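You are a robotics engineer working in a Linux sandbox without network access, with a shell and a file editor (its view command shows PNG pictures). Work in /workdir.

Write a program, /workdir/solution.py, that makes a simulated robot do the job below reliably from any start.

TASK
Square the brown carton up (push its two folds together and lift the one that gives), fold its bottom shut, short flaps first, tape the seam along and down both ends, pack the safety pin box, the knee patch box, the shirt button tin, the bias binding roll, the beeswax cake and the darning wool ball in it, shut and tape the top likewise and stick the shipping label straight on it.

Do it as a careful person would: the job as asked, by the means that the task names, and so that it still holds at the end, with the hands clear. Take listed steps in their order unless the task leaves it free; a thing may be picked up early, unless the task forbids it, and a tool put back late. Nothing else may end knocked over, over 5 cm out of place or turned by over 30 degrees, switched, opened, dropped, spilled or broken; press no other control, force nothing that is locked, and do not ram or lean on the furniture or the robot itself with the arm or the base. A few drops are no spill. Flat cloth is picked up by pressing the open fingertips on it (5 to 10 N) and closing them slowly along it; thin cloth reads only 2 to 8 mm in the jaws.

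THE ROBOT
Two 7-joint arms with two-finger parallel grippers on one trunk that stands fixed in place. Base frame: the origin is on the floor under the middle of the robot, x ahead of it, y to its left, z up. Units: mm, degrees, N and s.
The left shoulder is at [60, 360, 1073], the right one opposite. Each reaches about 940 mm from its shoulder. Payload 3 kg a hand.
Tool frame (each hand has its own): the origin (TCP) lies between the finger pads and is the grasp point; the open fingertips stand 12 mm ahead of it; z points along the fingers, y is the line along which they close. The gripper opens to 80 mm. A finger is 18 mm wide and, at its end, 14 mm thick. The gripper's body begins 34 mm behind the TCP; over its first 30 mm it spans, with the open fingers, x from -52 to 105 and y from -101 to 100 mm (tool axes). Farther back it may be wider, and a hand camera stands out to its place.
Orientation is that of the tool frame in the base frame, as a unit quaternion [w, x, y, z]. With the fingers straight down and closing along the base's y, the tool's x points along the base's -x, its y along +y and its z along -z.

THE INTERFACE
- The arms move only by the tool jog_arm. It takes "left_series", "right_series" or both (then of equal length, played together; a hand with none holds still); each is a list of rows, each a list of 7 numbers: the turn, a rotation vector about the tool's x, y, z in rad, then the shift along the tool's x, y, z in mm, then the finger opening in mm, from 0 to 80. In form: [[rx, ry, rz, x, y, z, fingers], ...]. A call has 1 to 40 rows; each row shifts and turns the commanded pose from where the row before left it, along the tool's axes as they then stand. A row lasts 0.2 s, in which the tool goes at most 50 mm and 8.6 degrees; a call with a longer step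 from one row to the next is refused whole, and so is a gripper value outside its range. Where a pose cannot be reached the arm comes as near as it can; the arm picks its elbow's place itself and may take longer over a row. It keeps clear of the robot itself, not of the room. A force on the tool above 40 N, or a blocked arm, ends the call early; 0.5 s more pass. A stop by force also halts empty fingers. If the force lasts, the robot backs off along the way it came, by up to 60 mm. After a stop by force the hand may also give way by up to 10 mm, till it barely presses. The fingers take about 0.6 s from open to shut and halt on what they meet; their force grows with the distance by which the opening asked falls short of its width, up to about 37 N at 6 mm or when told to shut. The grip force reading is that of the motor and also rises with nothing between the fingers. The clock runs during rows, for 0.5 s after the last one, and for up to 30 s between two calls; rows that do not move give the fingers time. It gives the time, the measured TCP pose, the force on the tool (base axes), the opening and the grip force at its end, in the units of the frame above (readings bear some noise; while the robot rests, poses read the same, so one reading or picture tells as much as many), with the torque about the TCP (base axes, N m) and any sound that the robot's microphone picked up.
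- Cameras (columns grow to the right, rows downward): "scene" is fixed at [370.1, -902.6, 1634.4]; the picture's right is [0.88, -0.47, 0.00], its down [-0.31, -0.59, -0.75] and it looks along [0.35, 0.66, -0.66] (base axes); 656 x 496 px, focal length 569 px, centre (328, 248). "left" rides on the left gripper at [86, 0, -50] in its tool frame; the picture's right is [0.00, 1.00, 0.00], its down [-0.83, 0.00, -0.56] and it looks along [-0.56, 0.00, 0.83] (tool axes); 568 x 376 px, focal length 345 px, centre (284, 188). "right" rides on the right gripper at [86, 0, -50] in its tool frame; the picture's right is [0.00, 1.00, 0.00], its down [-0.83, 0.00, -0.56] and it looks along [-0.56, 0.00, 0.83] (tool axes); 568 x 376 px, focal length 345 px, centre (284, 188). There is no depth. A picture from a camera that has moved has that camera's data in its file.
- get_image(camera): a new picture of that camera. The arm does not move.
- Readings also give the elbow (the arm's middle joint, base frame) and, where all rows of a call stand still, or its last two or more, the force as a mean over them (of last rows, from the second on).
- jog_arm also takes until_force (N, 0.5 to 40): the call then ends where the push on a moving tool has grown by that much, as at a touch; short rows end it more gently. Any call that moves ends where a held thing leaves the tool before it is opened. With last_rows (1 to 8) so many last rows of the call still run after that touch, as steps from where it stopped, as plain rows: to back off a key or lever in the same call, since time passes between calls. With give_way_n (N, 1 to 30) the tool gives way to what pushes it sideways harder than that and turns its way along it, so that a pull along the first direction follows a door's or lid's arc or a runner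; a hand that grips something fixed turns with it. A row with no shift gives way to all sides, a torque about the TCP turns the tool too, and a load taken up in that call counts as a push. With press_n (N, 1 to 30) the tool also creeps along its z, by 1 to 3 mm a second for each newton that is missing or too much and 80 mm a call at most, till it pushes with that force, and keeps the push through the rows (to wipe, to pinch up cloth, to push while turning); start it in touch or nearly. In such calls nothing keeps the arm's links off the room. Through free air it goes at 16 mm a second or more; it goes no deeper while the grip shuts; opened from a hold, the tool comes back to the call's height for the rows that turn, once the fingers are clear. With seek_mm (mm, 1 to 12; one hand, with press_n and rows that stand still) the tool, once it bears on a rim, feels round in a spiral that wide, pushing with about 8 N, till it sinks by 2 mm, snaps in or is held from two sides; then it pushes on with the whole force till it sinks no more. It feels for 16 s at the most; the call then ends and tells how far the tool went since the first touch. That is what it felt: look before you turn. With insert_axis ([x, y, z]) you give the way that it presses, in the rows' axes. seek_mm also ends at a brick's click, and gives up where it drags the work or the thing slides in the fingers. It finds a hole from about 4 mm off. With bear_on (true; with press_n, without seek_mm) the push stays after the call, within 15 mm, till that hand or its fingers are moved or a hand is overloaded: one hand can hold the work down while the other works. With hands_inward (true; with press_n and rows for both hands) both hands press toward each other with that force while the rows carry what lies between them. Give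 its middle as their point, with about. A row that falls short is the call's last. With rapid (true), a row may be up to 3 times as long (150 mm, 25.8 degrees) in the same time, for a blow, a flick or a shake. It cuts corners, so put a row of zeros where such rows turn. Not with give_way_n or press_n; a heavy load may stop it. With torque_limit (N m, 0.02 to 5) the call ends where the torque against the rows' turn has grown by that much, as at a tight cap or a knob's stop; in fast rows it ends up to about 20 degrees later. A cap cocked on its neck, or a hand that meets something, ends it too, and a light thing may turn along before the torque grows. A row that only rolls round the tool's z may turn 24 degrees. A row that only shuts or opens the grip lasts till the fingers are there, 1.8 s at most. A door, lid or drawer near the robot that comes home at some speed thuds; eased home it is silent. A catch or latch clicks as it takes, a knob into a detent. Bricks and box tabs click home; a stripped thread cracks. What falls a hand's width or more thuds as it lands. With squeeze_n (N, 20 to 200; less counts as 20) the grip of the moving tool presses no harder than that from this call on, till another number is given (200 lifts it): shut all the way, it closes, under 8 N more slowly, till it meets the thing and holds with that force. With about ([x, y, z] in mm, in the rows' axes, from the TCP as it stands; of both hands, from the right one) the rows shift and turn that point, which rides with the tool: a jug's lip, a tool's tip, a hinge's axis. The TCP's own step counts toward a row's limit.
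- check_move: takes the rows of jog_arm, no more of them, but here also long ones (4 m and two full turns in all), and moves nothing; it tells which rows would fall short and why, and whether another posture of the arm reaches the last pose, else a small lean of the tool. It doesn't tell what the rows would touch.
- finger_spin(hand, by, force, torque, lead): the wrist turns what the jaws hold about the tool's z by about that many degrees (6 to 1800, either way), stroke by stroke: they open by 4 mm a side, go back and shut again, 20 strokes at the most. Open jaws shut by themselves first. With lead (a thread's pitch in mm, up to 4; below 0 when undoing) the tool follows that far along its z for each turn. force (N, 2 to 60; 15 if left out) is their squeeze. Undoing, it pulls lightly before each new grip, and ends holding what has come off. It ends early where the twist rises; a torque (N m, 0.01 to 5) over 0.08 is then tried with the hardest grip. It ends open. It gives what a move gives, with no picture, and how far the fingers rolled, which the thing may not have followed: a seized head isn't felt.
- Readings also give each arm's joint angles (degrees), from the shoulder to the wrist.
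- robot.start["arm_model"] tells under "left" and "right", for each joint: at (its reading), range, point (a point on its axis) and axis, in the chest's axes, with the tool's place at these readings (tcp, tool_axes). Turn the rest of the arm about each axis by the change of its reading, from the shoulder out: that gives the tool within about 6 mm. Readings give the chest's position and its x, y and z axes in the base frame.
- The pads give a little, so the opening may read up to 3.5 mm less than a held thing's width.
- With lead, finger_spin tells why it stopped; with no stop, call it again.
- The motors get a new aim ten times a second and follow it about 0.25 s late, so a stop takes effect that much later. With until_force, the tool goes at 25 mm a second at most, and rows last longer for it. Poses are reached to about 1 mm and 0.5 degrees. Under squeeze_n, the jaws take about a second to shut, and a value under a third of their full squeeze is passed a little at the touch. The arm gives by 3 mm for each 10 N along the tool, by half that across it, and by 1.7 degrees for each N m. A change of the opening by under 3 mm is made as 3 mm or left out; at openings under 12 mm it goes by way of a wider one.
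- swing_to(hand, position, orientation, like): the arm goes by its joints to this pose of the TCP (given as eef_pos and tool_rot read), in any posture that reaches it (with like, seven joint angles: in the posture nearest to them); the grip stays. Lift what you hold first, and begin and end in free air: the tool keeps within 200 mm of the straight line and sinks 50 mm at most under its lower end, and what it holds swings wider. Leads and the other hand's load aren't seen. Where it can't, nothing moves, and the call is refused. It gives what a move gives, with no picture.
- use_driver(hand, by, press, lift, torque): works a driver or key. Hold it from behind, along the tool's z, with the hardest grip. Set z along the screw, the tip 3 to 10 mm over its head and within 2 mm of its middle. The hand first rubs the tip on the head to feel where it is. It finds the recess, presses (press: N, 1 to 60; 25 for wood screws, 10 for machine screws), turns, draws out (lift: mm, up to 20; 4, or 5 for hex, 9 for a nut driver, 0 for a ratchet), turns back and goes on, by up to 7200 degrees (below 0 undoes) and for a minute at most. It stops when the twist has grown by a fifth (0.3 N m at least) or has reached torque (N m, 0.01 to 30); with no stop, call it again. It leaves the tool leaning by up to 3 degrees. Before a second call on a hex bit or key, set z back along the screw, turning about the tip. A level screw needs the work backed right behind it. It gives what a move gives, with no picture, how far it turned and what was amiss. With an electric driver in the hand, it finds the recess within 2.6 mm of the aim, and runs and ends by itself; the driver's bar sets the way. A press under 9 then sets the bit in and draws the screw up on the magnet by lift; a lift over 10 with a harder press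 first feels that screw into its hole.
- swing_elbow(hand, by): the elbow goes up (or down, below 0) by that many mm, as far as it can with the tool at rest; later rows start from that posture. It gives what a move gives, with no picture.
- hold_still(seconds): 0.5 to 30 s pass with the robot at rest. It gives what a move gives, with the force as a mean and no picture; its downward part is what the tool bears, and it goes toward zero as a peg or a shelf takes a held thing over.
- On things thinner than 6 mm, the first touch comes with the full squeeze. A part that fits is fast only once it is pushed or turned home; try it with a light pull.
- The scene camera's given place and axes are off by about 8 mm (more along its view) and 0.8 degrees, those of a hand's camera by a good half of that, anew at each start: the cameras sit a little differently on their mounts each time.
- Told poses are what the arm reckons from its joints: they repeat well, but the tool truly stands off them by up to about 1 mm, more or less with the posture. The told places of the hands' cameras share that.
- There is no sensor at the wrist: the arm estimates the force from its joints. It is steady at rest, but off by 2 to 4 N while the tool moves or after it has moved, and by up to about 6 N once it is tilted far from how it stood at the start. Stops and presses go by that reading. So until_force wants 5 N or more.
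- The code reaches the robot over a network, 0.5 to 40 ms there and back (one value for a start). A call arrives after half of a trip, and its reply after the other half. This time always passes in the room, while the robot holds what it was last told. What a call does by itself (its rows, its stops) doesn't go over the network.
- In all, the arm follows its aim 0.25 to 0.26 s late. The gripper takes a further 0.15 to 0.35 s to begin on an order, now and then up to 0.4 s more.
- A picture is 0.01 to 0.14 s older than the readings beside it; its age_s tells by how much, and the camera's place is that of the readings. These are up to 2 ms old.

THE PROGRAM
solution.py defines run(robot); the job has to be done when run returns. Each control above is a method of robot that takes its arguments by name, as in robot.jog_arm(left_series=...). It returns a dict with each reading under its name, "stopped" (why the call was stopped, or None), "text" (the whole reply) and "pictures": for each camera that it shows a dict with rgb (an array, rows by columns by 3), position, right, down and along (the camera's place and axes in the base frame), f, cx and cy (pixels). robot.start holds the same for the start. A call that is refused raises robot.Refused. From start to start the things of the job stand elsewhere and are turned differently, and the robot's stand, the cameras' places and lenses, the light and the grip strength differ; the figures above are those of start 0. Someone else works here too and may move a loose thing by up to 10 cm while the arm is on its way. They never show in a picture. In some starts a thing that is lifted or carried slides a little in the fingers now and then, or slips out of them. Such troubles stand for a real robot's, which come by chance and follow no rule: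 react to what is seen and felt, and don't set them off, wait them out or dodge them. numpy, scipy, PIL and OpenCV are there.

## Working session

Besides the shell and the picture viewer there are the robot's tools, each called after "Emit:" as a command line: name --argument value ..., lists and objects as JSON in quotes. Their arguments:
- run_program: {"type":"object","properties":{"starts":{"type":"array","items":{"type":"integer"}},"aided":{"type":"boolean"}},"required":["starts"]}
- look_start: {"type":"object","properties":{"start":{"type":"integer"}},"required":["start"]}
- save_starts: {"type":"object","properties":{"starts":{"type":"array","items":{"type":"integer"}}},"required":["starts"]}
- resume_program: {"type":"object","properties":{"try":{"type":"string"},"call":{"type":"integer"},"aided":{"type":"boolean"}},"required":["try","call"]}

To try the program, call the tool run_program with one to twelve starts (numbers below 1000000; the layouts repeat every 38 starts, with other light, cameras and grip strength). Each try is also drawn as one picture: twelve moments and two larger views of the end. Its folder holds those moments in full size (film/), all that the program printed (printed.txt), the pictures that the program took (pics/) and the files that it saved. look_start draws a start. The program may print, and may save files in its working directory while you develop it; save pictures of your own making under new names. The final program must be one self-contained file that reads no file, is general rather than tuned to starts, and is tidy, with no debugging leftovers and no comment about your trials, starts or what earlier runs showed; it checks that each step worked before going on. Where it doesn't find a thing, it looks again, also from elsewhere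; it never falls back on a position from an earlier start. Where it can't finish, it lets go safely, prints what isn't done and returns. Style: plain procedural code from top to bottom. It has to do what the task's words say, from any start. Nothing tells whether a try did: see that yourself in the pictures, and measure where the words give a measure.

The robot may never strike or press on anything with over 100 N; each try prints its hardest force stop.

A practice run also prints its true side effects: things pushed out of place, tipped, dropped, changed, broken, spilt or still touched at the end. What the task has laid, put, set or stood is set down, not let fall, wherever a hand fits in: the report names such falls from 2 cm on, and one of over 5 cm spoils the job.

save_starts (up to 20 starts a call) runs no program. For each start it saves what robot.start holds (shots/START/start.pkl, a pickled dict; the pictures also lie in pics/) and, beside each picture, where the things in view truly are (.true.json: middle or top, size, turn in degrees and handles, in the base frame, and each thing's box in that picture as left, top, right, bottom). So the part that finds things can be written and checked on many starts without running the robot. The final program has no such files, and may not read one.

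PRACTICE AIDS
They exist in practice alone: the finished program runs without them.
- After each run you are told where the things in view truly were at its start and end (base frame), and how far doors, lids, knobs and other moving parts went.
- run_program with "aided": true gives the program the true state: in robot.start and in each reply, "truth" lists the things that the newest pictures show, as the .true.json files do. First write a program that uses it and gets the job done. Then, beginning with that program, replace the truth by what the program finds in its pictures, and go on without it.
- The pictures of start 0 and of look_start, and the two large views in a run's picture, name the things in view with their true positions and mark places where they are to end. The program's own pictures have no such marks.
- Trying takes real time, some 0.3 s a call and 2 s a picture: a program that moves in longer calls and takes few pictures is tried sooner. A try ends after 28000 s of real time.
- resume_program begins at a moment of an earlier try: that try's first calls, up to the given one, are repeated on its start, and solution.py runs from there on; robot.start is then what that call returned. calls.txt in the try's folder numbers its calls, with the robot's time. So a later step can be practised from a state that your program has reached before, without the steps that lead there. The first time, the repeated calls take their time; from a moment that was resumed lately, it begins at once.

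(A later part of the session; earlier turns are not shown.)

```bash
cd /workdir && sed -n 1,470p src/d_job.py
```

```text
# ---------------------------------------------------------------- squaring the carton up

def clearance(points, place, low, high):
    """How far the nearest of the points lies outside a rectangle given in a place's axes."""
    local = (points - place[:2]) @ np.array(sides(place))[:, :2].T
    return np.maximum(low - local, local - high).max(axis=1).min()


def outline(parts, place):
    """Points all round the footprints of a thing's parts."""
    hulls = [cv2.convexHull(part[:, :2].astype(np.float32))[:, 0] for part in placed(parts, place)]
    return np.vstack([np.linspace(hull, np.roll(hull, 1, axis=0), 120 // len(hull)).reshape(-1, 2) for hull in hulls])


def obstacles():
    """The outlines of the tape gun and of the tray."""
    return outline([GUN_ROLL, GUN_ROLLER, GUN_HANDLE], state["tape gun"]), outline(THINGS["tray"][1], state["tray"])


def stretch(hand, point, easy):
    """By how much a point lies farther from a shoulder than is easy, seen from above."""
    return max(0, np.linalg.norm(point[:2] - SHOULDER[hand][:2]) - easy)


def working_place():
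    """Where the carton stands between the tray and the tape gun while it is worked on."""
    gun, tray = obstacles()
    best_y = max(gun[:, 1].max() + 255, -10)
    places = [vec(x, y, np.interp(y, (-110, 50), (-4, 10))) for x in max(state["edge"] + 82, 600) + np.arange(0, 50, 10)
              for y in best_y - np.arange(0, 200, 5)]
    return max((place for place in places if clearance(tray, place, vec(-80, -115), vec(80, 115)) > 16 - stretch("left", place, 730) / 4),
               key=lambda place: place[1] - place[0])


def flap_room(points, box):
    """How far the points stay from the upright carton's splayed flaps, seen from above."""
    return min(clearance(points, box, -half, half) for half in (vec(155, 112), vec(78, 172)))


def packing_place(work):
    """Where the carton stands, turned across the left arm and well away from the items, while it is packed."""
    gun, tray = obstacles()
    items = np.array([state[name][:2] for name in ITEMS])

    def merit(place):
        room = min(clearance(things, place, -half, half) for things, half in ((gun, vec(145, 115)), (tray, vec(105, 115))))
        return 10 * min(room, 12) + min(flap_room(items, place), 115) + place[1] / 10 - place[0] / 4 - 3 * stretch("left", place, 725)

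    return max((vec(x, y, 55) for x in max(state["edge"] + 50, 600) + np.arange(0, 70, 10) for y in work[1] - np.arange(0, 200, 5)),
               key=merit)


def roomy_way(flat):
    """The places through which to slide the flat carton so that a hand fits in beside each fold; none if it lies well."""
    gun, tray = obstacles()
    things, nearest = np.vstack([gun, tray]), max(state["edge"] + 100, 560)

    def free(place):
        return clearance(things, place, vec(-121, -185), vec(121, 185))

    def merit(place):
        room = min(free(place), clearance(gun, place, vec(-105, -223), vec(105, 0)), clearance(tray, place, vec(-36, 0), vec(36, 218)))
        far = sum(stretch(hand, spot(place, 0, 185 * SIDE[hand], 0), 740) for hand in HANDS)
        near = max(0, nearest - place[0], 295 - stretch("right", spot(place, -330, 0, 0), 0))
        awkward = far + near / 3 + max(0, place[2] - 10, -place[2] - 15) / 1.5
        return min(room, 14) + 2 * min(room, 4) - awkward - np.abs(place - flat) @ (0.03, 0.03, 0.1)

    goals = [vec(x, y, yaw) for x in np.arange(nearest, 760, 15) for y in range(-260, 120, 5) for yaw in range(-30, 31, 5)]
    least, enough = min(free(flat) - 1, 10), merit(flat) + 5
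    for goal in itertools.takewhile(lambda place: merit(place) > enough, sorted(goals, key=merit, reverse=True)):
        for pivot in (goal[:2], flat[:2], (goal[:2] + flat[:2]) / 2):
            way = [flat, vec(*pivot, flat[2]), vec(*pivot, goal[2]), goal]
            lagging = [way[2], vec(*goal[:2], (flat[2] + goal[2]) / 2)]        # the carton turns less than the hand
            if all(free(place) > least for leg in (*zip(way, way[1:]), lagging) for place in np.linspace(*leg, 10)):
                return way
    return []


def slide_flat(way):
    """Presses the open fingertips on the flat carton and moves it over the bench."""
    def on_card(place, height):
        return put(TIP, spot(place, 0, 0, BENCH + 7 + height), lean(heading(place[2] - (way[0][2] + way[-1][2]) / 2), 0), 80)

    swing("right", on_card(way[0], 170), [on_card(place, 0) for place in way])
    move(right=[on_card(way[0], 30)])
    if not move(right=[on_card(way[0], 6)], mm=5, until_force=8):
        return move(right=[on_card(way[0], 170)])
    move(right=[on_card(way[0], -4)], mm=5)
    move(right=[on_card(place, -4) for place in way[1:]], mm=12, deg=5)
    move(right=[on_card(way[-1], 15), on_card(way[-1], 170)], mm=25)


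def make_room(flat):
    for _ in range(5):
        way = roomy_way(flat)
        if way:
            slide_flat(way)
            flat = find_flat(way[-1])
        if not way or np.abs(flat - way[-1]).max() < 5:
            break
    return flat


def at_fixed_fold(flat, inward, height, degrees=8):
    return put(TIP_EDGE, spot(flat, 0, 185 - inward, BENCH + height), lean(-sides(flat)[1], degrees), 40)


def at_giving_fold(flat, inward, height):
    return put(TIP_EDGE, spot(flat, 0, inward - 185, BENCH + height), lean(sides(flat)[1], -6), 40)


def push_folds(flat):
    """Pushes the folds together, lifts the one that gives until the walls stand square, and eases off."""
    def opened(angle, squeeze=0):
        slide = np.interp(angle, (30, 75), (0, 120))
        return (at_fixed_fold(flat, slide, np.interp(angle, (30, 45), (2.8, 9)), np.interp(angle, (45, 80), (8, 28))),
                at_giving_fold(flat, 148 - 150 * cos(angle) - slide + squeeze, 150 * sin(angle) - 7))

    move([at_fixed_fold(flat, -12, 40)], [at_giving_fold(flat, -12, 40)])
    move([at_fixed_fold(flat, -10, 2.8)], [at_giving_fold(flat, -10, 1)], mm=12)
    move([at_fixed_fold(flat, 2.5, 2.8)], [at_giving_fold(flat, 2.5, 1), at_giving_fold(flat, 2.5, 10.5)], mm=3)
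    for inward in np.arange(11, 26, 1.5):
        move([at_fixed_fold(flat, inward, 2.8)], [at_giving_fold(flat, inward, 10.5)], mm=2)
        if (force("left") - force("right")) @ sides(flat)[1] / 2 > 27:
            break
    move(*zip(opened(10, 8), opened(15, 4), opened(20, 1)), mm=4)
    move(*zip(*[opened(angle) for angle in (*range(25, 90, 5), *range(90, 39, -5))]), mm=10)
    move([opened(40)[0]], [opened(40, -25)[1]], mm=4)
    move([at_fixed_fold(flat, -15, 50), at_fixed_fold(flat, -15, 200)], [at_giving_fold(flat, -30, 130), at_giving_fold(flat, -30, 220)])


def square_up():
    """Opens the flat carton into a lying sleeve."""
    for _ in range(4):
        flat = make_room(state["box"])
        swing("right", at_giving_fold(flat, -15, 170))
        swing("left", at_fixed_fold(flat, -15, 170))
        state["box"], *_, share = fit_carton(flat, "flat", [photo(hand) for hand in HANDS])
        if share > 0.7 and np.abs(state["box"] - flat).max() < 8:
            push_folds(state["box"])
            if find_carton("lying", [photo(hand) for hand in HANDS]) and state["shear"] > 24:
                return
        park("left")
        state["box"] = find_flat(flat)
    raise Trouble("the carton did not open")


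def flap_grip(place, tilt):
    """The right hand's orientation for a long flap that points at the robot, dipped by tilt."""
    across, along = sides(place)
    return axes(across * cos(tilt) - Z * sin(tilt), -along)


def pinch(hand, what):
    fingers(hand, 0, squeeze_n=200)
    need(1.5 < gap(hand) < 7, f"the fingers did not get {what}", Miss)


def stand_on_end(again):
    """Takes the lying sleeve by its upper bottom flap and stands it at the working place, bottom up."""
    if again:
        look_at_carton("lying")
    flat, shear, box = state["box"], state["shear"], state["work"]
    across = sides(flat)[0]
    flap = spot(flat, -109, 75 - 75 * cos(shear), BENCH + 5 + 150 * sin(shear))
    end = spot(box, 154 * sin(shear) - 66, -75 * cos(shear), BENCH + 231)
    park("left")
    way = [(flap - across * 45 + Z * 20, flap_grip(flat, 32), 60), (flap + Z * 3, flap_grip(flat, 32)),
           (flap + Z * 60 + across * 10, flap_grip(flat, 45)), (flap + Z * 150 + across * 50, flap_grip(flat, 70)),
           (end + Z * 70, flap_grip(box, 95)), (end + Z * 20, flap_grip(box, 95))]
    swing("right", (flap - across * 50 + Z * 150, flap_grip(flat, 50)), way, -50 * again)
    move(right=way[:1])
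    move(right=way[1:2], mm=10)
    pinch("right", "the bottom flap")
    move(right=way[2:], mm=15, deg=4)
    move(right=[(end, flap_grip(box, 95))], mm=5)
    fingers("right", 30)
    move(right=[(end + Z * 100, flap_grip(box, 90))])
    state["box"] = box


def on_near_flap(box, z, height=0.0):
    """The left hand's pose for pinching the long flap on the robot's side."""
    return spot(box, -77, 15, z + 64 + height), lean(-sides(box)[1], state["slant"] * 0.7)


def take_near_flap(box, hinge):
    swing("left", on_near_flap(box, hinge, 100))
    move(left=[(*on_near_flap(box, hinge, 40), 44 if hinge == BOTTOM_HINGE else 64)])
    move(left=[on_near_flap(box, hinge)], mm=12)
    pinch("left", "the long flap")


def push_square(box, shear):
    """Swings the standing sleeve's right wall round to a right angle while the left hand holds the near wall."""
    across, along = sides(box)

    def at_wall(angle, off, height=55, degrees=0):
        wall = across * sin(angle) - along * cos(angle)
        outside = np.cross(wall, Z)
        return put(TIP, spot(box, -75, -110, BOTTOM_HINGE + height) + wall * 75 + outside * off, lean(-outside, degrees), 60)

    swing("right", at_wall(shear, 45, 150))
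    move(right=[at_wall(shear, 45), at_wall(shear, 25)])
    move(right=[at_wall(angle, 12) for angle in np.linspace(shear + 4, 90, 10)] + [at_wall(90, 10, 52, 30)], mm=8)


# ---------------------------------------------------------------- folding flaps

def on_flap(hinge, inward, angle, radius, R, opening, finger=TIP, card=3.5):
    """Fingertips against the outside of a flap that leans inward by an angle."""
    outside = Z * sin(angle) - inward * cos(angle)
    touch = hinge + (inward * sin(angle) + Z * cos(angle)) * radius + outside * (card + 9 * abs(R[:, 0] @ outside))
    return put(finger, touch, R, opening)


def behind_flap(hinge, inward, angle, radius, opening):
    """Leaning fingers outside a flap; one that is bent far out rests its edge on them."""
    if angle >= -35:
        return on_flap(hinge, inward, angle, radius, lean(inward, 35), opening)
    edge = hinge + (inward * sin(angle) + Z * cos(angle)) * 75 + (Z * sin(angle) - inward * cos(angle)) * 3.5
    return put((-9, 0, radius - 63), edge, lean(inward, 35), opening)


def astride_flap(hinge, inward, angle, radius, R):
    """Open fingers on both sides of a flap, the outer one pushing it inward with its pad."""
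    finger = TIP - R.T @ inward * 40
    if angle >= 0:
        return on_flap(hinge, inward, angle, radius, R, 80, finger)
    return put(finger - vec(0, 0, 15), hinge + inward * (75 * sin(angle) - 3.5) + Z * 75 * cos(angle), R, 80)


def bear_down(hand, newtons):
    """Lowers a hand until it presses with that force."""
    for _ in range(14):
        missing = newtons - force(hand)[2]
        if missing < 1.5:
            return
        move(**{hand: [shifted(aim(hand), -Z * min(missing / 3.5, 4))]})
    raise Trouble("the hand found nothing to hold down")


def pressing_seam(box, z, opening):
    """The left hand with a fingertip on each long flap."""
    return put(TIP, spot(box, 0, 70, z), lean(-sides(box)[1], 20), opening)


def hold_seam(box, top):
    """Presses the long flaps down with the left hand until they lie flat."""
    def bulge():
        return pose("left")[0][2] - pressing_seam(box, top + 4, 36)[0][2]

    move(left=[pressing_seam(box, top + 14, 40), pressing_seam(box, top, 36)], mm=4)
    for newtons in (14, 18, 22):
        bear_down("left", newtons)
        if bulge() < 3:
            break
    need(bulge() < 8, "the long flaps do not lie flat")


def fold_shut(box, hinge, splay):
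    """Folds the short flaps and then the long ones. The left hand begins on the near flap and ends holding the seam down."""
    across, along = sides(box)
    pushed = box - across * (12 if hinge == BOTTOM_HINGE else 7)        # folding the far flap draws the carton nearer

    def at(a, b, h):
        return spot(box, b, a, hinge + h)

    def on_right_flap(a, h):
        return put(TIP, at(a, 0, h), lean(along, 47), 60)

    def on_near_end(angle, back=0):
        fold = turn(along, angle)
        return at(0, -75.25, 4) + fold @ (Z * 56 - along * (97 + back) - across * 1.75), fold @ lean(along, 70)

    def on_far_flap(angle, a=0):
        return astride_flap(at(a, 75.25, 4), -across, angle, 60, lean(-along, 24 + state["slant"] / 2))

    move(right=[behind_flap(at(-110, 0, 0), along, angle, 55, 60) for angle in range(-splay, 6, 5)]
         + [on_right_flap(-95, 48), on_right_flap(-91, 30), on_right_flap(-88, 9)], mm=6)
    fingers("left", 30)
    way = [astride_flap(at(110, 42, 0), -along, angle, 60 + max(0, angle) / 10, turn(across, -state["slant"]) @ lean(-across, 5))
           for angle in (-splay - 10, *range(-splay, 91, 5))]
    move(left=[at_height(aim("left"), hinge + 115), at_height(way[0], hinge + 115), way[0]])
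    move(left=way[1:], mm=6)

    move(right=[on_right_flap(-100, 20), on_right_flap(-150, 40)], mm=10)
    move(right=[(*on_near_end(-8, 45), 50), on_near_end(-8)], mm=15)
    pinch("right", "the near long flap")
    move(right=[on_near_end(angle) for angle in range(-5, 61, 5)], mm=8, deg=5)
    move(left=[(at(50, 30, 105), turn(across, -15) @ aim("left")[1])], mm=15)
    move(left=[at_height(on_far_flap(-20), hinge + 108), on_far_flap(-20)])
    move(left=[on_far_flap(angle) for angle in (*range(-10, 51, 10), 60)] + [on_far_flap(60, 70), pressing_seam(pushed, hinge + 41, 52)], mm=7)
    fingers("right", 14)
    move(right=[on_near_end(60, 50), (at(-300, -50, 170), lean(along, 20), 80)], mm=20)
    hold_seam(pushed, hinge + 4)


def splay_flaps(box, outward, reach, hinge, degrees):
    """Bends a pair of opposite flaps far outward, so that they stay out of the way."""
    def inside(hand, angle):
        out = outward * SIDE[hand]
        R = lean(-out, np.interp(angle, (60, 120), (20, 0)))
        return on_flap(spot(box, 0, 0, hinge) + out * reach, out, angle, 58, R, 40, card=0)

    for hand in ("right", "left"):
        swing(hand, at_height(inside(hand, -10), 1130), [inside(hand, -10), inside(hand, degrees)], -15)
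    move(*[[at_height(inside(hand, -10), 1075), inside(hand, -10)] for hand in HANDS], mm=18)
    angles = [*range(0, degrees, 10), *range(degrees, degrees // 2 - 11, -10)]
    move(*[[inside(hand, angle) for angle in angles] for hand in HANDS], mm=8, deg=4)
    move(*[[at_height(aim(hand), 1110)] for hand in HANDS])


def raise_long_flaps(box):
    """Bends the splayed long flaps back until they stand nearly upright."""
    def outside(hand, angle, off=0):
        out = sides(box)[0] * SIDE[hand]
        return shifted(behind_flap(spot(box, 0, 0, TOP_HINGE + 4) + out * 75.25, -out, angle, 60, 40), out * off)

    for hand in ("right", "left"):
        swing(hand, at_height(outside(hand, -80, 20), 1060))
    move(*[[outside(hand, -80, 20)] for hand in HANDS], mm=20)
    move(*[[outside(hand, angle) for angle in (*range(-80, 20, 10), *range(20, -31, -10))] for hand in HANDS], mm=9)
    move(*[[at_height(aim(hand), 1110)] for hand in HANDS])


# ---------------------------------------------------------------- turning the carton

def drag_round(box, goal, lift):
    """Turns the upright carton on the bench by its near long flap, which the left hand then still holds."""
    park("right")
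    take_near_flap(box, TOP_HINGE)
    try:
        move(left=[on_near_flap(place, TOP_HINGE, lift) for place in np.linspace(box, goal, 9)] + [on_near_flap(goal, TOP_HINGE)],
             mm=10, deg=4)
    finally:
        p, R = aim("left")
        yaw = yaw_of(R[:, 0]) - 90
        state["box"] = vec(*spot((*p[:2], yaw), 77, -15, 0)[:2], wrap(yaw))


def tip_over(box, goal):
    """Clamps the taped carton between both hands and lays it on its side, the open end toward the robot."""
    def on_end(hand, place, roll, off, b, z):
        out = sides(place)[1] * SIDE[hand]
        return put(TIP, spot(place, b, 0, z) + out * (113.5 + off), turn(sides(place)[1], roll) @ axes(-out, -Z), 30)

    def both(*stages, **options):
        move(*[[on_end(hand, *stage) for stage in stages] for hand in HANDS], **options)

    for hand in ("right", "left"):
        swing(hand, on_end(hand, box, 125, 40, -48, 1150), [on_end(hand, box, 125, 0, -48, 1016), on_end(hand, goal, 215, 0, 69, 1007)], -10)
    both((box, 125, 40, -48, 1100), (box, 125, 20, -48, 1016))
    both((box, 125, -7, -48, 1016), mm=3)
    both((box, 125, -7, -48, 1066), mm=10)
    both(*[(box + (goal - box) * k, 125 + 90 * k, -7, 117 * k - 48, 1066) for k in np.linspace(0, 1, 10)[1:]], deg=5)
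    both((goal, 215, -7, 69, 1007), mm=8)
    both((goal, 215, 20, 69, 1007), mm=5)
    both((goal, 215, 40, 69, 1150))
    state["box"] = vec(*spot(goal, 54, 0, 0)[:2], goal[2])


def set_upright(side, box):
    """Takes the carton that lies on its side by the upper long flap and stands it at the working place."""
    across = sides(side)[0]
    flap, end = spot(side, -100, 0, BENCH + 155.5), spot(box, 77, 0, BENCH + 149)
    park("left")
    way = [(flap - across * 60, flap_grip(side, 0), 50), (flap, flap_grip(side, 0)),
           (flap + Z * 40 + across * 20, flap_grip(side, 10)), (flap + Z * 70 + across * 70, flap_grip(side, 45)),
           (end + Z * 32, flap_grip(box, 93))]
    swing("right", (flap - across * 70 + Z * 110, flap_grip(side, 35)), way)
    move(right=way[:1])
    move(right=way[1:2], mm=12)
    pinch("right", "the top flap")
    move(right=way[2:], mm=15, deg=4)
    move(right=[(end, flap_grip(box, 90))], mm=5)
    fingers("right", 30)
    move(right=[(end + Z * 45, flap_grip(box, 90)), (end + Z * 100 - across * 60, flap_grip(box, 90))])
    state["box"] = box


# ---------------------------------------------------------------- taping

GUN_UPRIGHT = (vec(680, -420, 1180), axes(heading(-45), Z))       # the gun is turned through this pose, well over the bench


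def on_handle(gun, height=0.0):
    return spot(gun, -45, -18, BENCH + 43.5 + height), lean(heading(gun[2]), 0)


def take_gun():
    for _ in range(6):
        swing("right", on_handle(state["tape gun"], 190), [on_handle(state["tape gun"])])
        if has_moved("tape gun", "right"):
            continue
        gun = state["tape gun"]
        move(right=[(*on_handle(gun, 70), 40), on_handle(gun, 35)])
        if move(right=[on_handle(gun)], mm=5, until_force=8):
            fingers("right", 0, squeeze_n=200)
            if 18 < gap("right") < 26:
                home = state.setdefault("gun's home", gun)
                return move(right=[on_handle(gun, 30), on_handle(gun, 130), on_handle((gun + home) / 2, 130), on_handle(home, 130)])
            fingers("right", 50)
        move(right=[on_handle(gun, 190)])
    raise Trouble("the fingers did not get the tape gun")


def put_gun_back():
    home, lying = state["gun's home"], aim("right")[1][2, 2] < -0.9
    move(right=([] if lying else [GUN_UPRIGHT]) + [on_handle(home, 130), on_handle(home, 40)], mm=48, deg=8)
    move(right=[on_handle(home, 12), on_handle(home, 5), on_handle(home)], mm=20)
    fingers("right", 50)
    state["tape gun"] = state.pop("gun's home")
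    move(right=[on_handle(home, 250)])


def crossing(box, top):
    """The left hand's way over the right arm, down to where it holds the carton against the roller's push."""
    return [(vec(705, 450, top + 205), lean(X, 21)), (spot(box, 10, 250, top + 222), lean(X, 3)),
            (spot(box, 10, 50, top + 170), lean(X, 8)),
            *[put(TIP_EDGE, spot(box, 0, 15, top + h), lean(sides(box)[0], 0), 20) for h in (70, 20, 1)]]


def run_tape(box, top):
    """Runs the tape up the right wall, along the seam and down the left wall. The left hand begins on the seam."""
    across, along = sides(box)
    offset = -10 * along

    def roller(a, h, pitch):
        return put(ROLLER, spot(box, 0, a, top + h) + offset, axes(across, along * cos(pitch) + Z * sin(pitch)))

    def press(stage, inward, newtons, stiffness):
        """Shifts the rest of the way until the roller presses that hard at this stage."""
        for _ in range(14):
            move(right=[roller(*stage)], mm=4)
            missing = newtons + (force("right") - unloaded) @ inward
            if abs(missing) < 1 + stiffness / 4:
                return
            offset[:] += inward * np.clip(missing / stiffness, -4, 4)
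        raise Trouble("the tape gun's roller did not find the carton")

    move(right=[GUN_UPRIGHT, *[roller(a, -41, 81) for a in (-165, -145, -132)]], mm=48, deg=8)
    unloaded = force("right")
    press((-121, -41, 81), along, 5, 1.3)
    move(right=[roller(a, h, 81) for a, h in ((-119, -41), (-119, -4), (-124, 6), (-121, 20), (-100, 20))], mm=5)
    need(heard("rip"), "the tape did not take on the right wall")
    press((-100, 11.5, 81), -Z, 9, 4)
    move(right=[roller(-80, 11.5, 80)], mm=5)

    over = crossing(box, top)
    move(left=[shifted(aim("left"), Z * 20), shifted(aim("left"), Z * 50), (over[0][0], aim("left")[1])], mm=48)
    swing("left", over[0], over[1:], -45, lambda angles: angles[1] > 0)
    move(right=[roller(-60, 11, 70), roller(0, 9.5, 55), roller(100, 8, 35)], mm=10)
    need(heard("rip"), "the tape did not run along the seam")
    move(right=[roller(106, 7, 0)], deg=5)

    move(left=over[1:-1], mm=45)
    move(left=over[-1:], mm=5)
    bear_down("left", 15)
    offset += along * offset[2]
    move(right=[roller(120, 7, 0), roller(133, 3, 0), roller(133, -9, 1)], mm=4)
    heard("rip")
    for stage in ((124, -9, 2), (123, -25, 11), (122, -41, 20)):
        press(stage, -along, 7, 2.2)
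    move(right=[roller(134, -41, 20)], mm=4)
    need(heard("rip"), "the tape did not take on the left wall")
    state["taped"] = top
    move(left=over[-2::-1], mm=45)
```

```bash
cd /workdir && sed -n 470,815p src/d_job.py
```

```text
    move(left=over[-2::-1], mm=45)
    move(right=[roller(134, -41, 47), roller(164, -19, 47), roller(166, 45, 47)], mm=15, deg=5)
    need(heard("snap"), "the tape was not cut")
    move(right=[roller(0, 45, 55), roller(-170, 45, 70)], mm=48)


def tip_gun_over(standing):
    """Pushes a gun that stands on its edge over, so that it lies with its hub up."""
    def beside(y, height):
        return put(TIP, spot(standing, -10, y, BENCH + height), lean(heading(standing[2]), 0), 0)

    swing("right", beside(65, 230))
    move(right=[beside(65, 85)], mm=25)
    move(right=[beside(-35, 90)], mm=8)
    move(right=[(*beside(-20, 230)[:2], 50)])


def find_dropped_gun(near):
    """Looks for the gun round the place where it fell, and leaves it lying ready to be taken."""
    for y in np.minimum(near[1] - vec(80, 80, 230, -70), -280):
        views = [look_down("right", x, y) for x in (760, 560)]
        gun = find_in("tape gun", views, near, 450)
        if gun is not None:
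            return vec(*gun[:2], wrap(gun[2] - 55) + 55)
        standing = find_in("standing tape gun", views, near, 450)
        if standing is not None:
            tip_gun_over(standing)
    raise Trouble("the tape gun was not found where it fell")


def after_dropping_gun(box, top):
    """Takes the right hand away, keeps the seam shut while it is not yet taped, and finds the gun."""
    near, left = aim("right")[0], aim("left")[0]
    on_seam = left[2] < top + 25 and left[1] > near[1]
    if left[1] < 300 and not on_seam:
        move(left=crossing(box, top)[-2::-1], mm=45)
    move(right=[(*at_height(aim("right"), max(near[2], top + 150)), 50)])
    park("right")
    if state["taped"] != top:
        if not on_seam:
            swing("left", pressing_seam(box, top + 150, 36))
            move(left=[pressing_seam(box, top + 30, 40)], mm=20)
        hold_seam(box, top)
    state["tape gun"] = find_dropped_gun(near)


def tape_seam(form, top):
    for _ in range(5):
        box = look_at_carton(form, ["right"])
        try:
            take_gun()
            if state["taped"] != top:
                run_tape(box, top)
            return put_gun_back()
        except Slip:
            print("The tape gun slipped out of the fingers.")
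            after_dropping_gun(box, top)
        except Miss as miss:
            raise Trouble(f"{miss} with the tape gun") from None
    raise Trouble("the tape gun keeps slipping out")


# ---------------------------------------------------------------- packing

def item_grip(name):
    """The direction, in the item's axes, and the lean with which the left hand takes an item, and its width that way."""
    place, grips = state[name], []
    others = np.vstack([outline(THINGS[other][1], state[other]) for other in state["unpacked"] if other != name] + [[0, 0]])
    for offset, width in ITEMS[name]["grips"]:
        span = vec(14, width / 2 + 26)
        crowding = max(0, 3 - clearance(others, place + (0, 0, offset), -span, span))
        for degrees in (23, 26, 29, 32, 35):
            wrist = spot(place, 0, 0, TRAY_FLOOR + 20) - lean(heading(place[2] + offset), degrees)[:, 2] * 207
            excess = max(0, np.linalg.norm(wrist - SHOULDER["left"]) - 780)
            twist = wrap(place[2] + offset - yaw_of(wrist - SHOULDER["left"]))
            awkward = abs(twist) / 9 + 2 * max(0, 30 - abs(twist + 32))
            tcp, R, _ = on_item(name, (offset, degrees, width), 0)
            hitting = max(0, 12 - flap_room((tcp + HAND_BODY @ R.T)[:, :2], state["box"]))
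            grips.append((excess + degrees + width / 2 + awkward + 6 * (crowding + hitting), offset, degrees, width))
    for _, *grip in sorted(grips):
        if all(postures("left", on_item(name, grip, height), 0) for height in (0, 190)):
            return grip
    raise Trouble(f"the {name} is out of reach")


def held_at(name):
    return min(ITEMS[name]["height"] - 1, 23)


def on_item(name, grip, height):
    offset, degrees, width = grip
    toward = heading(state[name][2] + offset)
    point = spot(state[name], 0, 0, TRAY_FLOOR + held_at(name) + height) - toward * max(0, height - 50) * 0.5
    return point, lean(toward, degrees, 1), min(width + 20, 80)


def take_item(name):
    """Goes down over an item, looks whether it is still there, and grips it. Returns the grip."""
    for _ in range(6):
        grip = item_grip(name)
        swing("left", on_item(name, grip, 190), [on_item(name, grip, 0)])
        if has_moved(name, "left"):
            continue
        move(left=[on_item(name, grip, 50), on_item(name, grip, 30)])
        move(left=[on_item(name, grip, 0)], mm=5, until_force=8)
        if aim("left")[0][2] < on_item(name, grip, 6)[0][2] and still_there(name, "left"):
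            fingers("left", 0, squeeze_n=20)
            if 0.55 < gap("left") / grip[2] < 1.2:
                return grip
            fingers("left", on_item(name, grip, 0)[2])
        move(left=[shifted(aim("left"), Z * 50), at_height(shifted(aim("left"), -X * 60), 1090)])
    raise Trouble(f"the fingers did not get the {name}")


def set_in_carton(name, grip):
    """Carries an item over and sets it down on one of two stacks, one on each side of the carton's middle line."""
    box, side = state["box"], ITEMS[name]["stack"]
    across, along = sides(box)
    rest = state["level"][side] + held_at(name)

    def in_carton(z):
        return spot(box, 35 * side, 0, z) + along * max(0, z - 1065), lean(across * side, grip[1], 1)

    move(left=[on_item(name, grip, 50)[:2], on_item(name, grip, 200)[:2]], mm=35)
    swing("left", in_carton(1120), [in_carton(1065), in_carton(900)])
    move(left=[in_carton(1065), in_carton(rest + 16)], mm=30)
    move(left=[in_carton(rest - 1)], mm=5, until_force=6)
    need(gap("left") > grip[2] / 2, f"the {name} was lost on the way", Miss)
    fingers("left", min(grip[2] + 10, 80))
    move(left=[in_carton(1065), in_carton(1120)], mm=25)


def fell_in(name):
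    """Looks for an item that slipped out. Returns whether it lies in the carton."""
    near = aim("left")[0]
    back_off("left")
    state[name] = search(name, "left", near, 300)
    return clearance(state[name][None, :2], state["box"], vec(-70, -105), vec(70, 105)) < 0


def pack_items(again):
    if again:
        look_at_carton("open")
    park("right")
    while state["unpacked"]:
        name = state["unpacked"][0]
        try:
            set_in_carton(name, take_item(name))
        except Miss:
            if not fell_in(name):
                raise
        state["level"][ITEMS[name]["stack"]] += ITEMS[name]["height"]
        state["unpacked"].remove(name)


# ---------------------------------------------------------------- labelling

def label_grip(toward, tilt):
    """The pads dip by tilt along the label, and the fingers come in at a slant from its right."""
    return axes(toward * cos(tilt) - Z * sin(tilt), np.cross(Z, toward)) @ turn(Y, 35)


def take_label():
    """Pinches the label's overhanging end and peels it off the feeder."""
    swing("right", viewpoint(spot(state["label"], 0, 0, LABEL_LEVEL), 260, lean(heading(state["label"][2]), 20, 1)))
    has_moved("label", "right")
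    label = state["label"]

    def at_end(inward, height, tilt=38):
        return spot(label, inward - 57, 0, LABEL_LEVEL + height), label_grip(heading(label[2]), tilt)

    swing("right", at_end(-30, 130, 50), [at_end(-25, 10), at_end(-4, 52, 30)])
    move(right=[(*at_end(-25, 10), 28)], mm=20)
    move(right=[at_end(-5, 5), at_end(11, 5), at_end(12, 20.5)], mm=6)
    fingers("right", 0, squeeze_n=200)
    move(right=[at_end(12, 26), at_end(-4, 52, 30)], mm=6)
    need(0.2 < gap("right") < 3, "the fingers did not get the label", Miss)
    move(right=[at_end(0, 200, 45)], mm=30)


def holding_label(place, x, height, tilt):
    return spot(place, x, 0, TOP + height), label_grip(heading(place[2]), tilt)


def lay_label(goal):
    """Lays the held label on the top, and lays it anew until the left hand's camera sees it straight. Returns where the hand aimed."""
    aimed, laying = goal.copy(), ((-12, 85, 35), (-25, 58, 45), (-37, 33, 58))
    swing("right", holding_label(goal, -60, 160, 35), [holding_label(goal, *stage) for stage in laying])
    move(right=[holding_label(goal, -20, 120, 35)], mm=20)
    swing("left", on_label(goal, 125, 160))
    for _ in range(4):
        move(right=[holding_label(aimed, *stage) for stage in laying], mm=6)
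        seen, share = fit_shape(lambda x: placed(HELD_LABEL, x), "pale", goal, (10, 10, 8), [photo("left")])
        need(share > 0.4, "the label does not lie on the carton")
        if np.all(np.abs(seen - goal) < (8, 8, 2.5)):
            return aimed
        move(right=[holding_label(aimed, *stage) for stage in laying[::-1]], mm=6)
        aimed += goal - seen
    raise Trouble("the label does not lie straight")


def on_label(place, x, height, degrees=32):
    """The left hand with the lower edge of its fingertips over a point of the label."""
    return put(TIP + X * 9, spot(place, x, 0, TOP + height), lean(-heading(place[2]), degrees), 30)


def stick_label(box):
    """Lays the label along the top, holds its far end with the left hand, lets go and presses it on."""
    goal = box + (0, 0, 90)
    aimed = lay_label(goal)
    move(left=[on_label(goal, 70, 55), on_label(goal, 45, 8)])
    move(left=[on_label(goal, 45, -8)], mm=3)
    fingers("right", 16)
    move(right=[holding_label(aimed, -72, 33, 58)], mm=4)
    move(right=[holding_label(goal, -130, 60, 58), shifted(holding_label(goal, -250, 170, 58), -sides(box)[0] * 80)], mm=20)
    move(left=[on_label(goal, 45, 8)] + [on_label(goal, x, height, 12) for x in (45, 22, 0, -22, -45) for height in (8, -8, 8)], mm=5)
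    move(left=[on_label(goal, 0, 60, 12), on_label(goal, 100, 200, 12)])


# ---------------------------------------------------------------- the job

def find_things(again):
    state["box"] = survey()
    state["work"] = working_place()
    state["slant"] = min(stretch("left", state["work"], 730), 20)       # the left hand leans to reach over a far carton


def open_sleeve(again):
    square_up()


def fold_bottom(again):
    box = look_at_carton("sleeve")
    park("right")
    take_near_flap(box, BOTTOM_HINGE)
    push_square(box, state["shear"])
    fold_shut(box, BOTTOM_HINGE, 5)
    state["shear"] = 90


def tape_bottom(again):
    tape_seam("bottom up", BOTTOM)


def lay_on_side(again):
    tip_over(look_at_carton("bottom up"), state["work"])


def stand_upright(again):
    set_upright(look_at_carton("on its side"), vec(max(state["edge"] + 55, 600), *state["work"][1:]))


def splay_short_flaps(again):
    box = look_at_carton("open")
    splay_flaps(box, sides(box)[1], 110, TOP_HINGE, 100)
    state["flaps"][1::2] = -45


def turn_for_packing(again):
    drag_round(look_at_carton("open"), packing_place(state["work"]), 8)
    fingers("left", 30)
    move(left=[at_height(aim("left"), 1130)])


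def splay_long_flaps(again):
    box = look_at_carton("open")
    splay_flaps(box, sides(box)[0], 75.25, TOP_HINGE + 4, 150)
    state["flaps"][::2] = -70
    look_at_carton("open")
    need(state["flaps"][::2].max() < -55, "the long flaps did not stay open", Miss)


def raise_flaps(again):
    raise_long_flaps(look_at_carton("open"))
    state["flaps"][::2] = -10


def fold_top(again):
    drag_round(look_at_carton("open"), state["work"], 1)
    box = look_at_carton("open", ["right"])
    start = shifted(behind_flap(spot(box, 0, -110, TOP_HINGE), sides(box)[1], -60, 55, 60), -sides(box)[1] * 20)
    swing("right", at_height(start, 1130))
    move(right=[start])
    fold_shut(box, TOP_HINGE, 55)


def tape_top(again):
    tape_seam("shut", TOP)


def label_top(again):
    box = look_at_carton("shut")
    park("left")
    fingers("right", 0, squeeze_n=200)
    if not (again and 0.2 < gap("right") < 3):          # a label that was not stuck on may still cling to the finger
        take_label()
    stick_label(box)
    face = block(range(-30, 31, 5), range(-48, 49, 6), [TOP - BENCH])
    need(shows(views_of_carton(HANDS, 50), "pale", *placed([face], box)) > 0.6, "the label is not on the carton", Miss)
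    for hand in HANDS:
        park(hand)


STEPS = [("finding the things", find_things), ("squaring the carton up", open_sleeve), ("standing it on end", stand_on_end),
         ("folding the bottom", fold_bottom), ("taping the bottom", tape_bottom), ("laying it on its side", lay_on_side),
         ("standing it upright", stand_upright), ("opening the short flaps", splay_short_flaps),
         ("turning it for packing", turn_for_packing), ("opening the long flaps", splay_long_flaps), ("packing", pack_items),
         ("raising the long flaps", raise_flaps), ("folding the top", fold_top), ("taping the top", tape_top),
         ("labelling", label_top)]


def do(step):
    """Does a step, and begins it again where the fingers missed or lost their thing."""
    for tries in range(5):
        try:
            return step(again=tries > 0)
        except Miss as miss:
            print(f"Once more: {miss}.")
            for hand in HANDS:
                back_off(hand)
    raise Trouble("the fingers keep missing")


def let_go():
    """Sets down what the hands hold and takes them away."""
    for hand in HANDS:
        with contextlib.suppress(Trouble, state["robot"].Refused):
            if hand == "right" and "gun's home" in state and 18 < gap(hand) < 26:
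                move(right=[shifted(aim(hand), Z * 30), at_height(aim(hand), 1250)], mm=20)
                put_gun_back()
            elif state["opening"][hand] == 0 and gap(hand) > 0.2:
                move(**{hand: [at_height(aim(hand), BENCH + 15)]}, mm=5, until_force=6)
        with contextlib.suppress(Trouble, state["robot"].Refused):
            back_off(hand)
            park(hand)


def run(robot):
    begin(robot)
    for done, (_, step) in enumerate(STEPS):
        try:
            do(step)
        except (Trouble, robot.Refused) as trouble:
            print(f"Stopped: {trouble}. Not done: " + ", ".join(what for what, _ in STEPS[done:]) + ".")
            return let_go()
    print("The carton is packed, taped and labelled.")
```

```bash
cd /workdir && cat mk.sh ex.sh b.sh l.sh; cat src/dev_log.py src/dev_run.py; cat dev/ed.py; ls; ls runs 2>/dev/null | tail -40
```

```text
#!/bin/bash
# usage: mk.sh [LAST] [RUNDIR STEP]
cd /workdir
python3 - "$@" <<'P'
import sys, base64, pickle
a = sys.argv[1:]; last = int(a[0]) if a else 99; res = None
if len(a) > 1:
    raw = open(f"runs/{a[1]}/step{a[2]}.pkl", "rb").read(); res = base64.b64encode(raw).decode(); print("resume", a[1], "call", pickle.loads(raw)[2])
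open("src/dev_cfg.py", "w").write(f"\nLAST = {last}\nRESUME = {res!r}\n")
P
./b.sh a_core.py b_vision.py c_find.py d_job.py dev_log.py dev_cfg.py dev_run.py
#!/bin/bash
# usage: ex.sh FILE RUNDIR STEP CALL   (FILE in dev/, defines experiment())
cd /workdir; ./mk.sh 99 $2 $3 >/dev/null
cat dev/$1 >> solution.py
cat >> solution.py <<P

STEPS = [("x", lambda again: None)] * $3 + [("experiment", lambda again: (DEV.update(n=$4), state.update(aim={h: pose(h) for h in HANDS}), experiment()))]
P
python3 -m py_compile solution.py
#!/bin/bash
cd /workdir/src; cat "$@" > /workdir/solution.py; python3 -m py_compile /workdir/solution.py && echo built
#!/bin/bash
# usage: l.sh RUN [first] [last] [width]
cd /workdir; d=$(ls -d runs/$1 | tail -1)
awk -v a=${2:-0} -v b=${3:-99999} '{ if (match($0, /^\[[0-9]+\]/)) n = substr($0, 2, RLENGTH - 2) + 0; if (n >= a && n <= b) print }' $d/log.txt | sed 's/ jog t=/ /; s/ swi t=/ SW /; s/ BWk=178//; s/heard: //; s/\(rip, \)\{2,\}/rip+ /' | grep -v "run:[0-9]* photo" | cut -c1-${4:-190}

# ======== dev only
import pickle, os
def log(*a):
    with open("log.txt", "a") as f: print(*a, file=f)
DEV = {"n": 0, "views": [], "truth": {}, "marks": {}}
def _truth(r):
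    t = r.get("truth") or []
    if isinstance(t, dict): t = t.get("things", t)
    return {x["name"]: x for x in t}
def _carton(T):
    c = T.get("brown carton"); s = f" C{[round(v) for v in c['centre']]}/{c['yaw']:.0f}/{c['tilt']} " if c else " "
    for n, t in sorted(T.items()):
        if "now" in t and "carton" in n and 3 < abs(t["now"]) and abs(t["now"] - 90) > 3: s += "".join(w[0] for w in n.split()[2:]).upper().replace("F", "F") + ("k" if "back" in n else "") + f"={t['now']:.0f} "
    s = "" if s == DEV.get("said") else DEV.update(said=s) or s
    return s + "".join(DEV.pop("moved", []))
class Spy:
    def __init__(self, robot): self.r = robot; self.start = robot.start; self.Refused = robot.Refused; DEV["truth"].update(_truth(robot.start))
    def __getattr__(self, name):
        def call(**kw):
            import sys
            f = sys._getframe(1); who = []
            while f:
                if f.f_code.co_name not in ("move", "swing", "swing_straight", "swing_like", "<genexpr>", "fingers", "photo", "<lambda>", "<listcomp>"): who.append(f"{f.f_code.co_name}:{f.f_lineno}")
                f = f.f_back
            try: r = getattr(self.r, name)(**kw)
            except self.Refused as err:
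                log(f"[{DEV['n']}] {who[0]} {name} REFUSED {str(err)[:300]}"); raise
            DEV["n"] += 1; T = _truth(r)
            for n_, t_ in T.items():
                o_ = DEV["truth"].get(n_)
                if o_ and not any(w in n_ for w in ("carton", "repair", "pattern", "spool", "button ") if n_ != "shirt button tin") and "centre" in t_ and np.linalg.norm(np.subtract(o_["centre"], t_["centre"])) > 2.5 and not (t_["centre"][2] > 975 and o_["centre"][2] > 935):
                    DEV.setdefault("moved", []).append(f" <{n_.split()[-2]} {[round(v) for v in t_['centre']]}/{t_.get('yaw', 0):.0f}/{t_.get('tilt')}>")
            DEV["truth"].update(T); DEV["last"] = T
            if name == "get_image":
                pic = dict(r["pictures"][kw["camera"]]); pic["png"] = cv2.imencode(".png", np.asarray(pic.pop("rgb"))[..., ::-1])[1].tobytes()
                rd = {k: v for k, v in r.items() if k not in ("pictures", "truth")}
                os.makedirs("views", exist_ok=True)
                pickle.dump(dict(pic=pic, hand=kw["camera"], truth=T, known=dict(DEV["truth"]), reading=rd, who=who[:4], n=DEV["n"]), open(f"views/{DEV['n']:03d}.pkl", "wb"))
                log(f"[{DEV['n']}] {who[0]} photo {kw['camera']}" + _carton(T)); return r
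            if name == "check_move": return r
            s = f"[{DEV['n']}] {who[0]} {name[:3]} t={r['time_s']:.0f}"
            for h in HANDS:
                p = r[h + "_eef_pos"]; F = r[h + "_ft_force"]
                if h + "_series" in kw or kw.get("hand") == h or np.linalg.norm(F) > 5.5:
                    s += f" |{h[0]} {p[0]:.0f},{p[1]:.0f},{p[2]:.1f} F={F[0]:.1f},{F[1]:.1f},{F[2]:.1f} g={r[h + '_finger_gap']}"
            for h in HANDS:
                q = np.array(r[h + "_joint angles"]); lo, hi = state["model"][h]["range"].T; sl = np.minimum(q - lo, hi - q)
                if sl.min() < 9 and h + "_series" in kw: s += f" TIGHT {h[0]} j{sl.argmin() + 1}={q[sl.argmin()]:.0f}"
            if name == "swing_to": s += " q=" + ",".join(f"{v:.0f}" for v in r[kw["hand"] + "_joint angles"])
            for l in r["text"].split("\n"):
                k = l.split(":")[0]
                if not (k.startswith(("left_", "right_", "chest", "time_s", "stops so far")) or "joints allow" in k): s += " <" + l[:200].split("; the commanded pose")[0] + ">"
            log(s + (_carton(T) if T else "")); return r
        return call
def run(robot):
    import base64, time
    robot = Spy(robot); first = 0
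    if RESUME:
        first, saved, DEV["n"], DEV["truth"] = pickle.loads(base64.b64decode(RESUME))
        state.update(saved, robot=robot, reading=robot.start); state["aim"] = saved["aim"]; state.setdefault("slant", 0)
    else: begin(robot)
    try:
        for i, (what, step) in enumerate(STEPS):
            if i < first or i > LAST: continue
            pickle.dump((i, {k: v for k, v in state.items() if k not in ("robot", "reading")}, DEV["n"], DEV["truth"]), open(f"step{i}.pkl", "wb"))
            log(f"==== {i} {what} call {DEV['n']} cpu {time.process_time():.0f}", np.round(state.get("box", 0), 1)); do(step)
        print("ALL DONE")
    except (Trouble, robot.Refused) as t:
        import traceback; log("TROUBLE", t, [f"{f.name}:{f.lineno}" for f in traceback.extract_tb(t.__traceback__)][1:-1]); print("TROUBLE in", what, t)
        for c in ("scene", "left", "right"): robot.get_image(camera=c)
    pickle.dump(DEV["truth"], open("truth.pkl", "wb"))
_fit_carton = fit_carton
def fit_carton(place, form, views, calibrate=False):
    import sys
    out = _fit_carton(place, form, views, calibrate)
    if "dx" not in sys._getframe(1).f_locals: log("   fit", form, np.round(place, 1), "->", np.round(out[0], 1), f"shear {out[1]:.1f} share {out[3]:.2f}", np.round(out[2]))
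    return out
_find_in = find_in
def find_in(name, views, near, within):
    out = _find_in(name, views, near, within); t = DEV["truth"].get({"tray": "order tray", "tape gun": "teal tape gun", "label": "shipping label"}.get(name, name))
    log("   find", name, None if out is None else np.round(out, 1), "true", t and (t["centre"], t["yaw"])); return out
_back_off = back_off
def back_off(hand):
    log("   BACK OFF", hand); return _back_off(hand)
A, B, C, D, L = ['/workdir/src/' + f for f in ('a_core.py', 'b_vision.py', 'c_find.py', 'd_job.py', 'dev_log.py')]
def sub(path, old, new):
    s = open(path).read(); assert s.count(old) == 1, (path, old, s.count(old)); open(path, 'w').write(s.replace(old, new))
def func(path, name, new):
    """replace a whole top-level function"""
    import re
    s = open(path).read(); m = re.search(rf"^def {name}\(.*?(?=^\S|\Z)", s, re.S | re.M); assert m, name
    tail = m.group(0)[len(m.group(0).rstrip()):]
    open(path, 'w').write(s[:m.start()] + (new.strip() + tail if new.strip() else "") + s[m.end():])
__pycache__
b.sh
crop.sh
dev
ex.sh
l.sh
lg.sh
mk.sh
pics
runs
shots
solution.py
src
src_v1
src_v2
src_v3
start0
two.sh
088_start9
089_start6
090_start6
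091_start27
092_start42
092_start45
092_start46
092_start48
092_start50
092_start51
092_start52
092_start53
092_start55
092_start56
092_start72
092_start75
093_start110
093_start57
093_start59
093_start61
093_start63
093_start64
093_start66
093_start67
093_start68
093_start70
093_start73
093_start74
094_start64
095_start64
096_start64
097_start64
098_start64
099_start64
100_start64
101_start64
102_start64
103_start64
104_start64
105_start64
```

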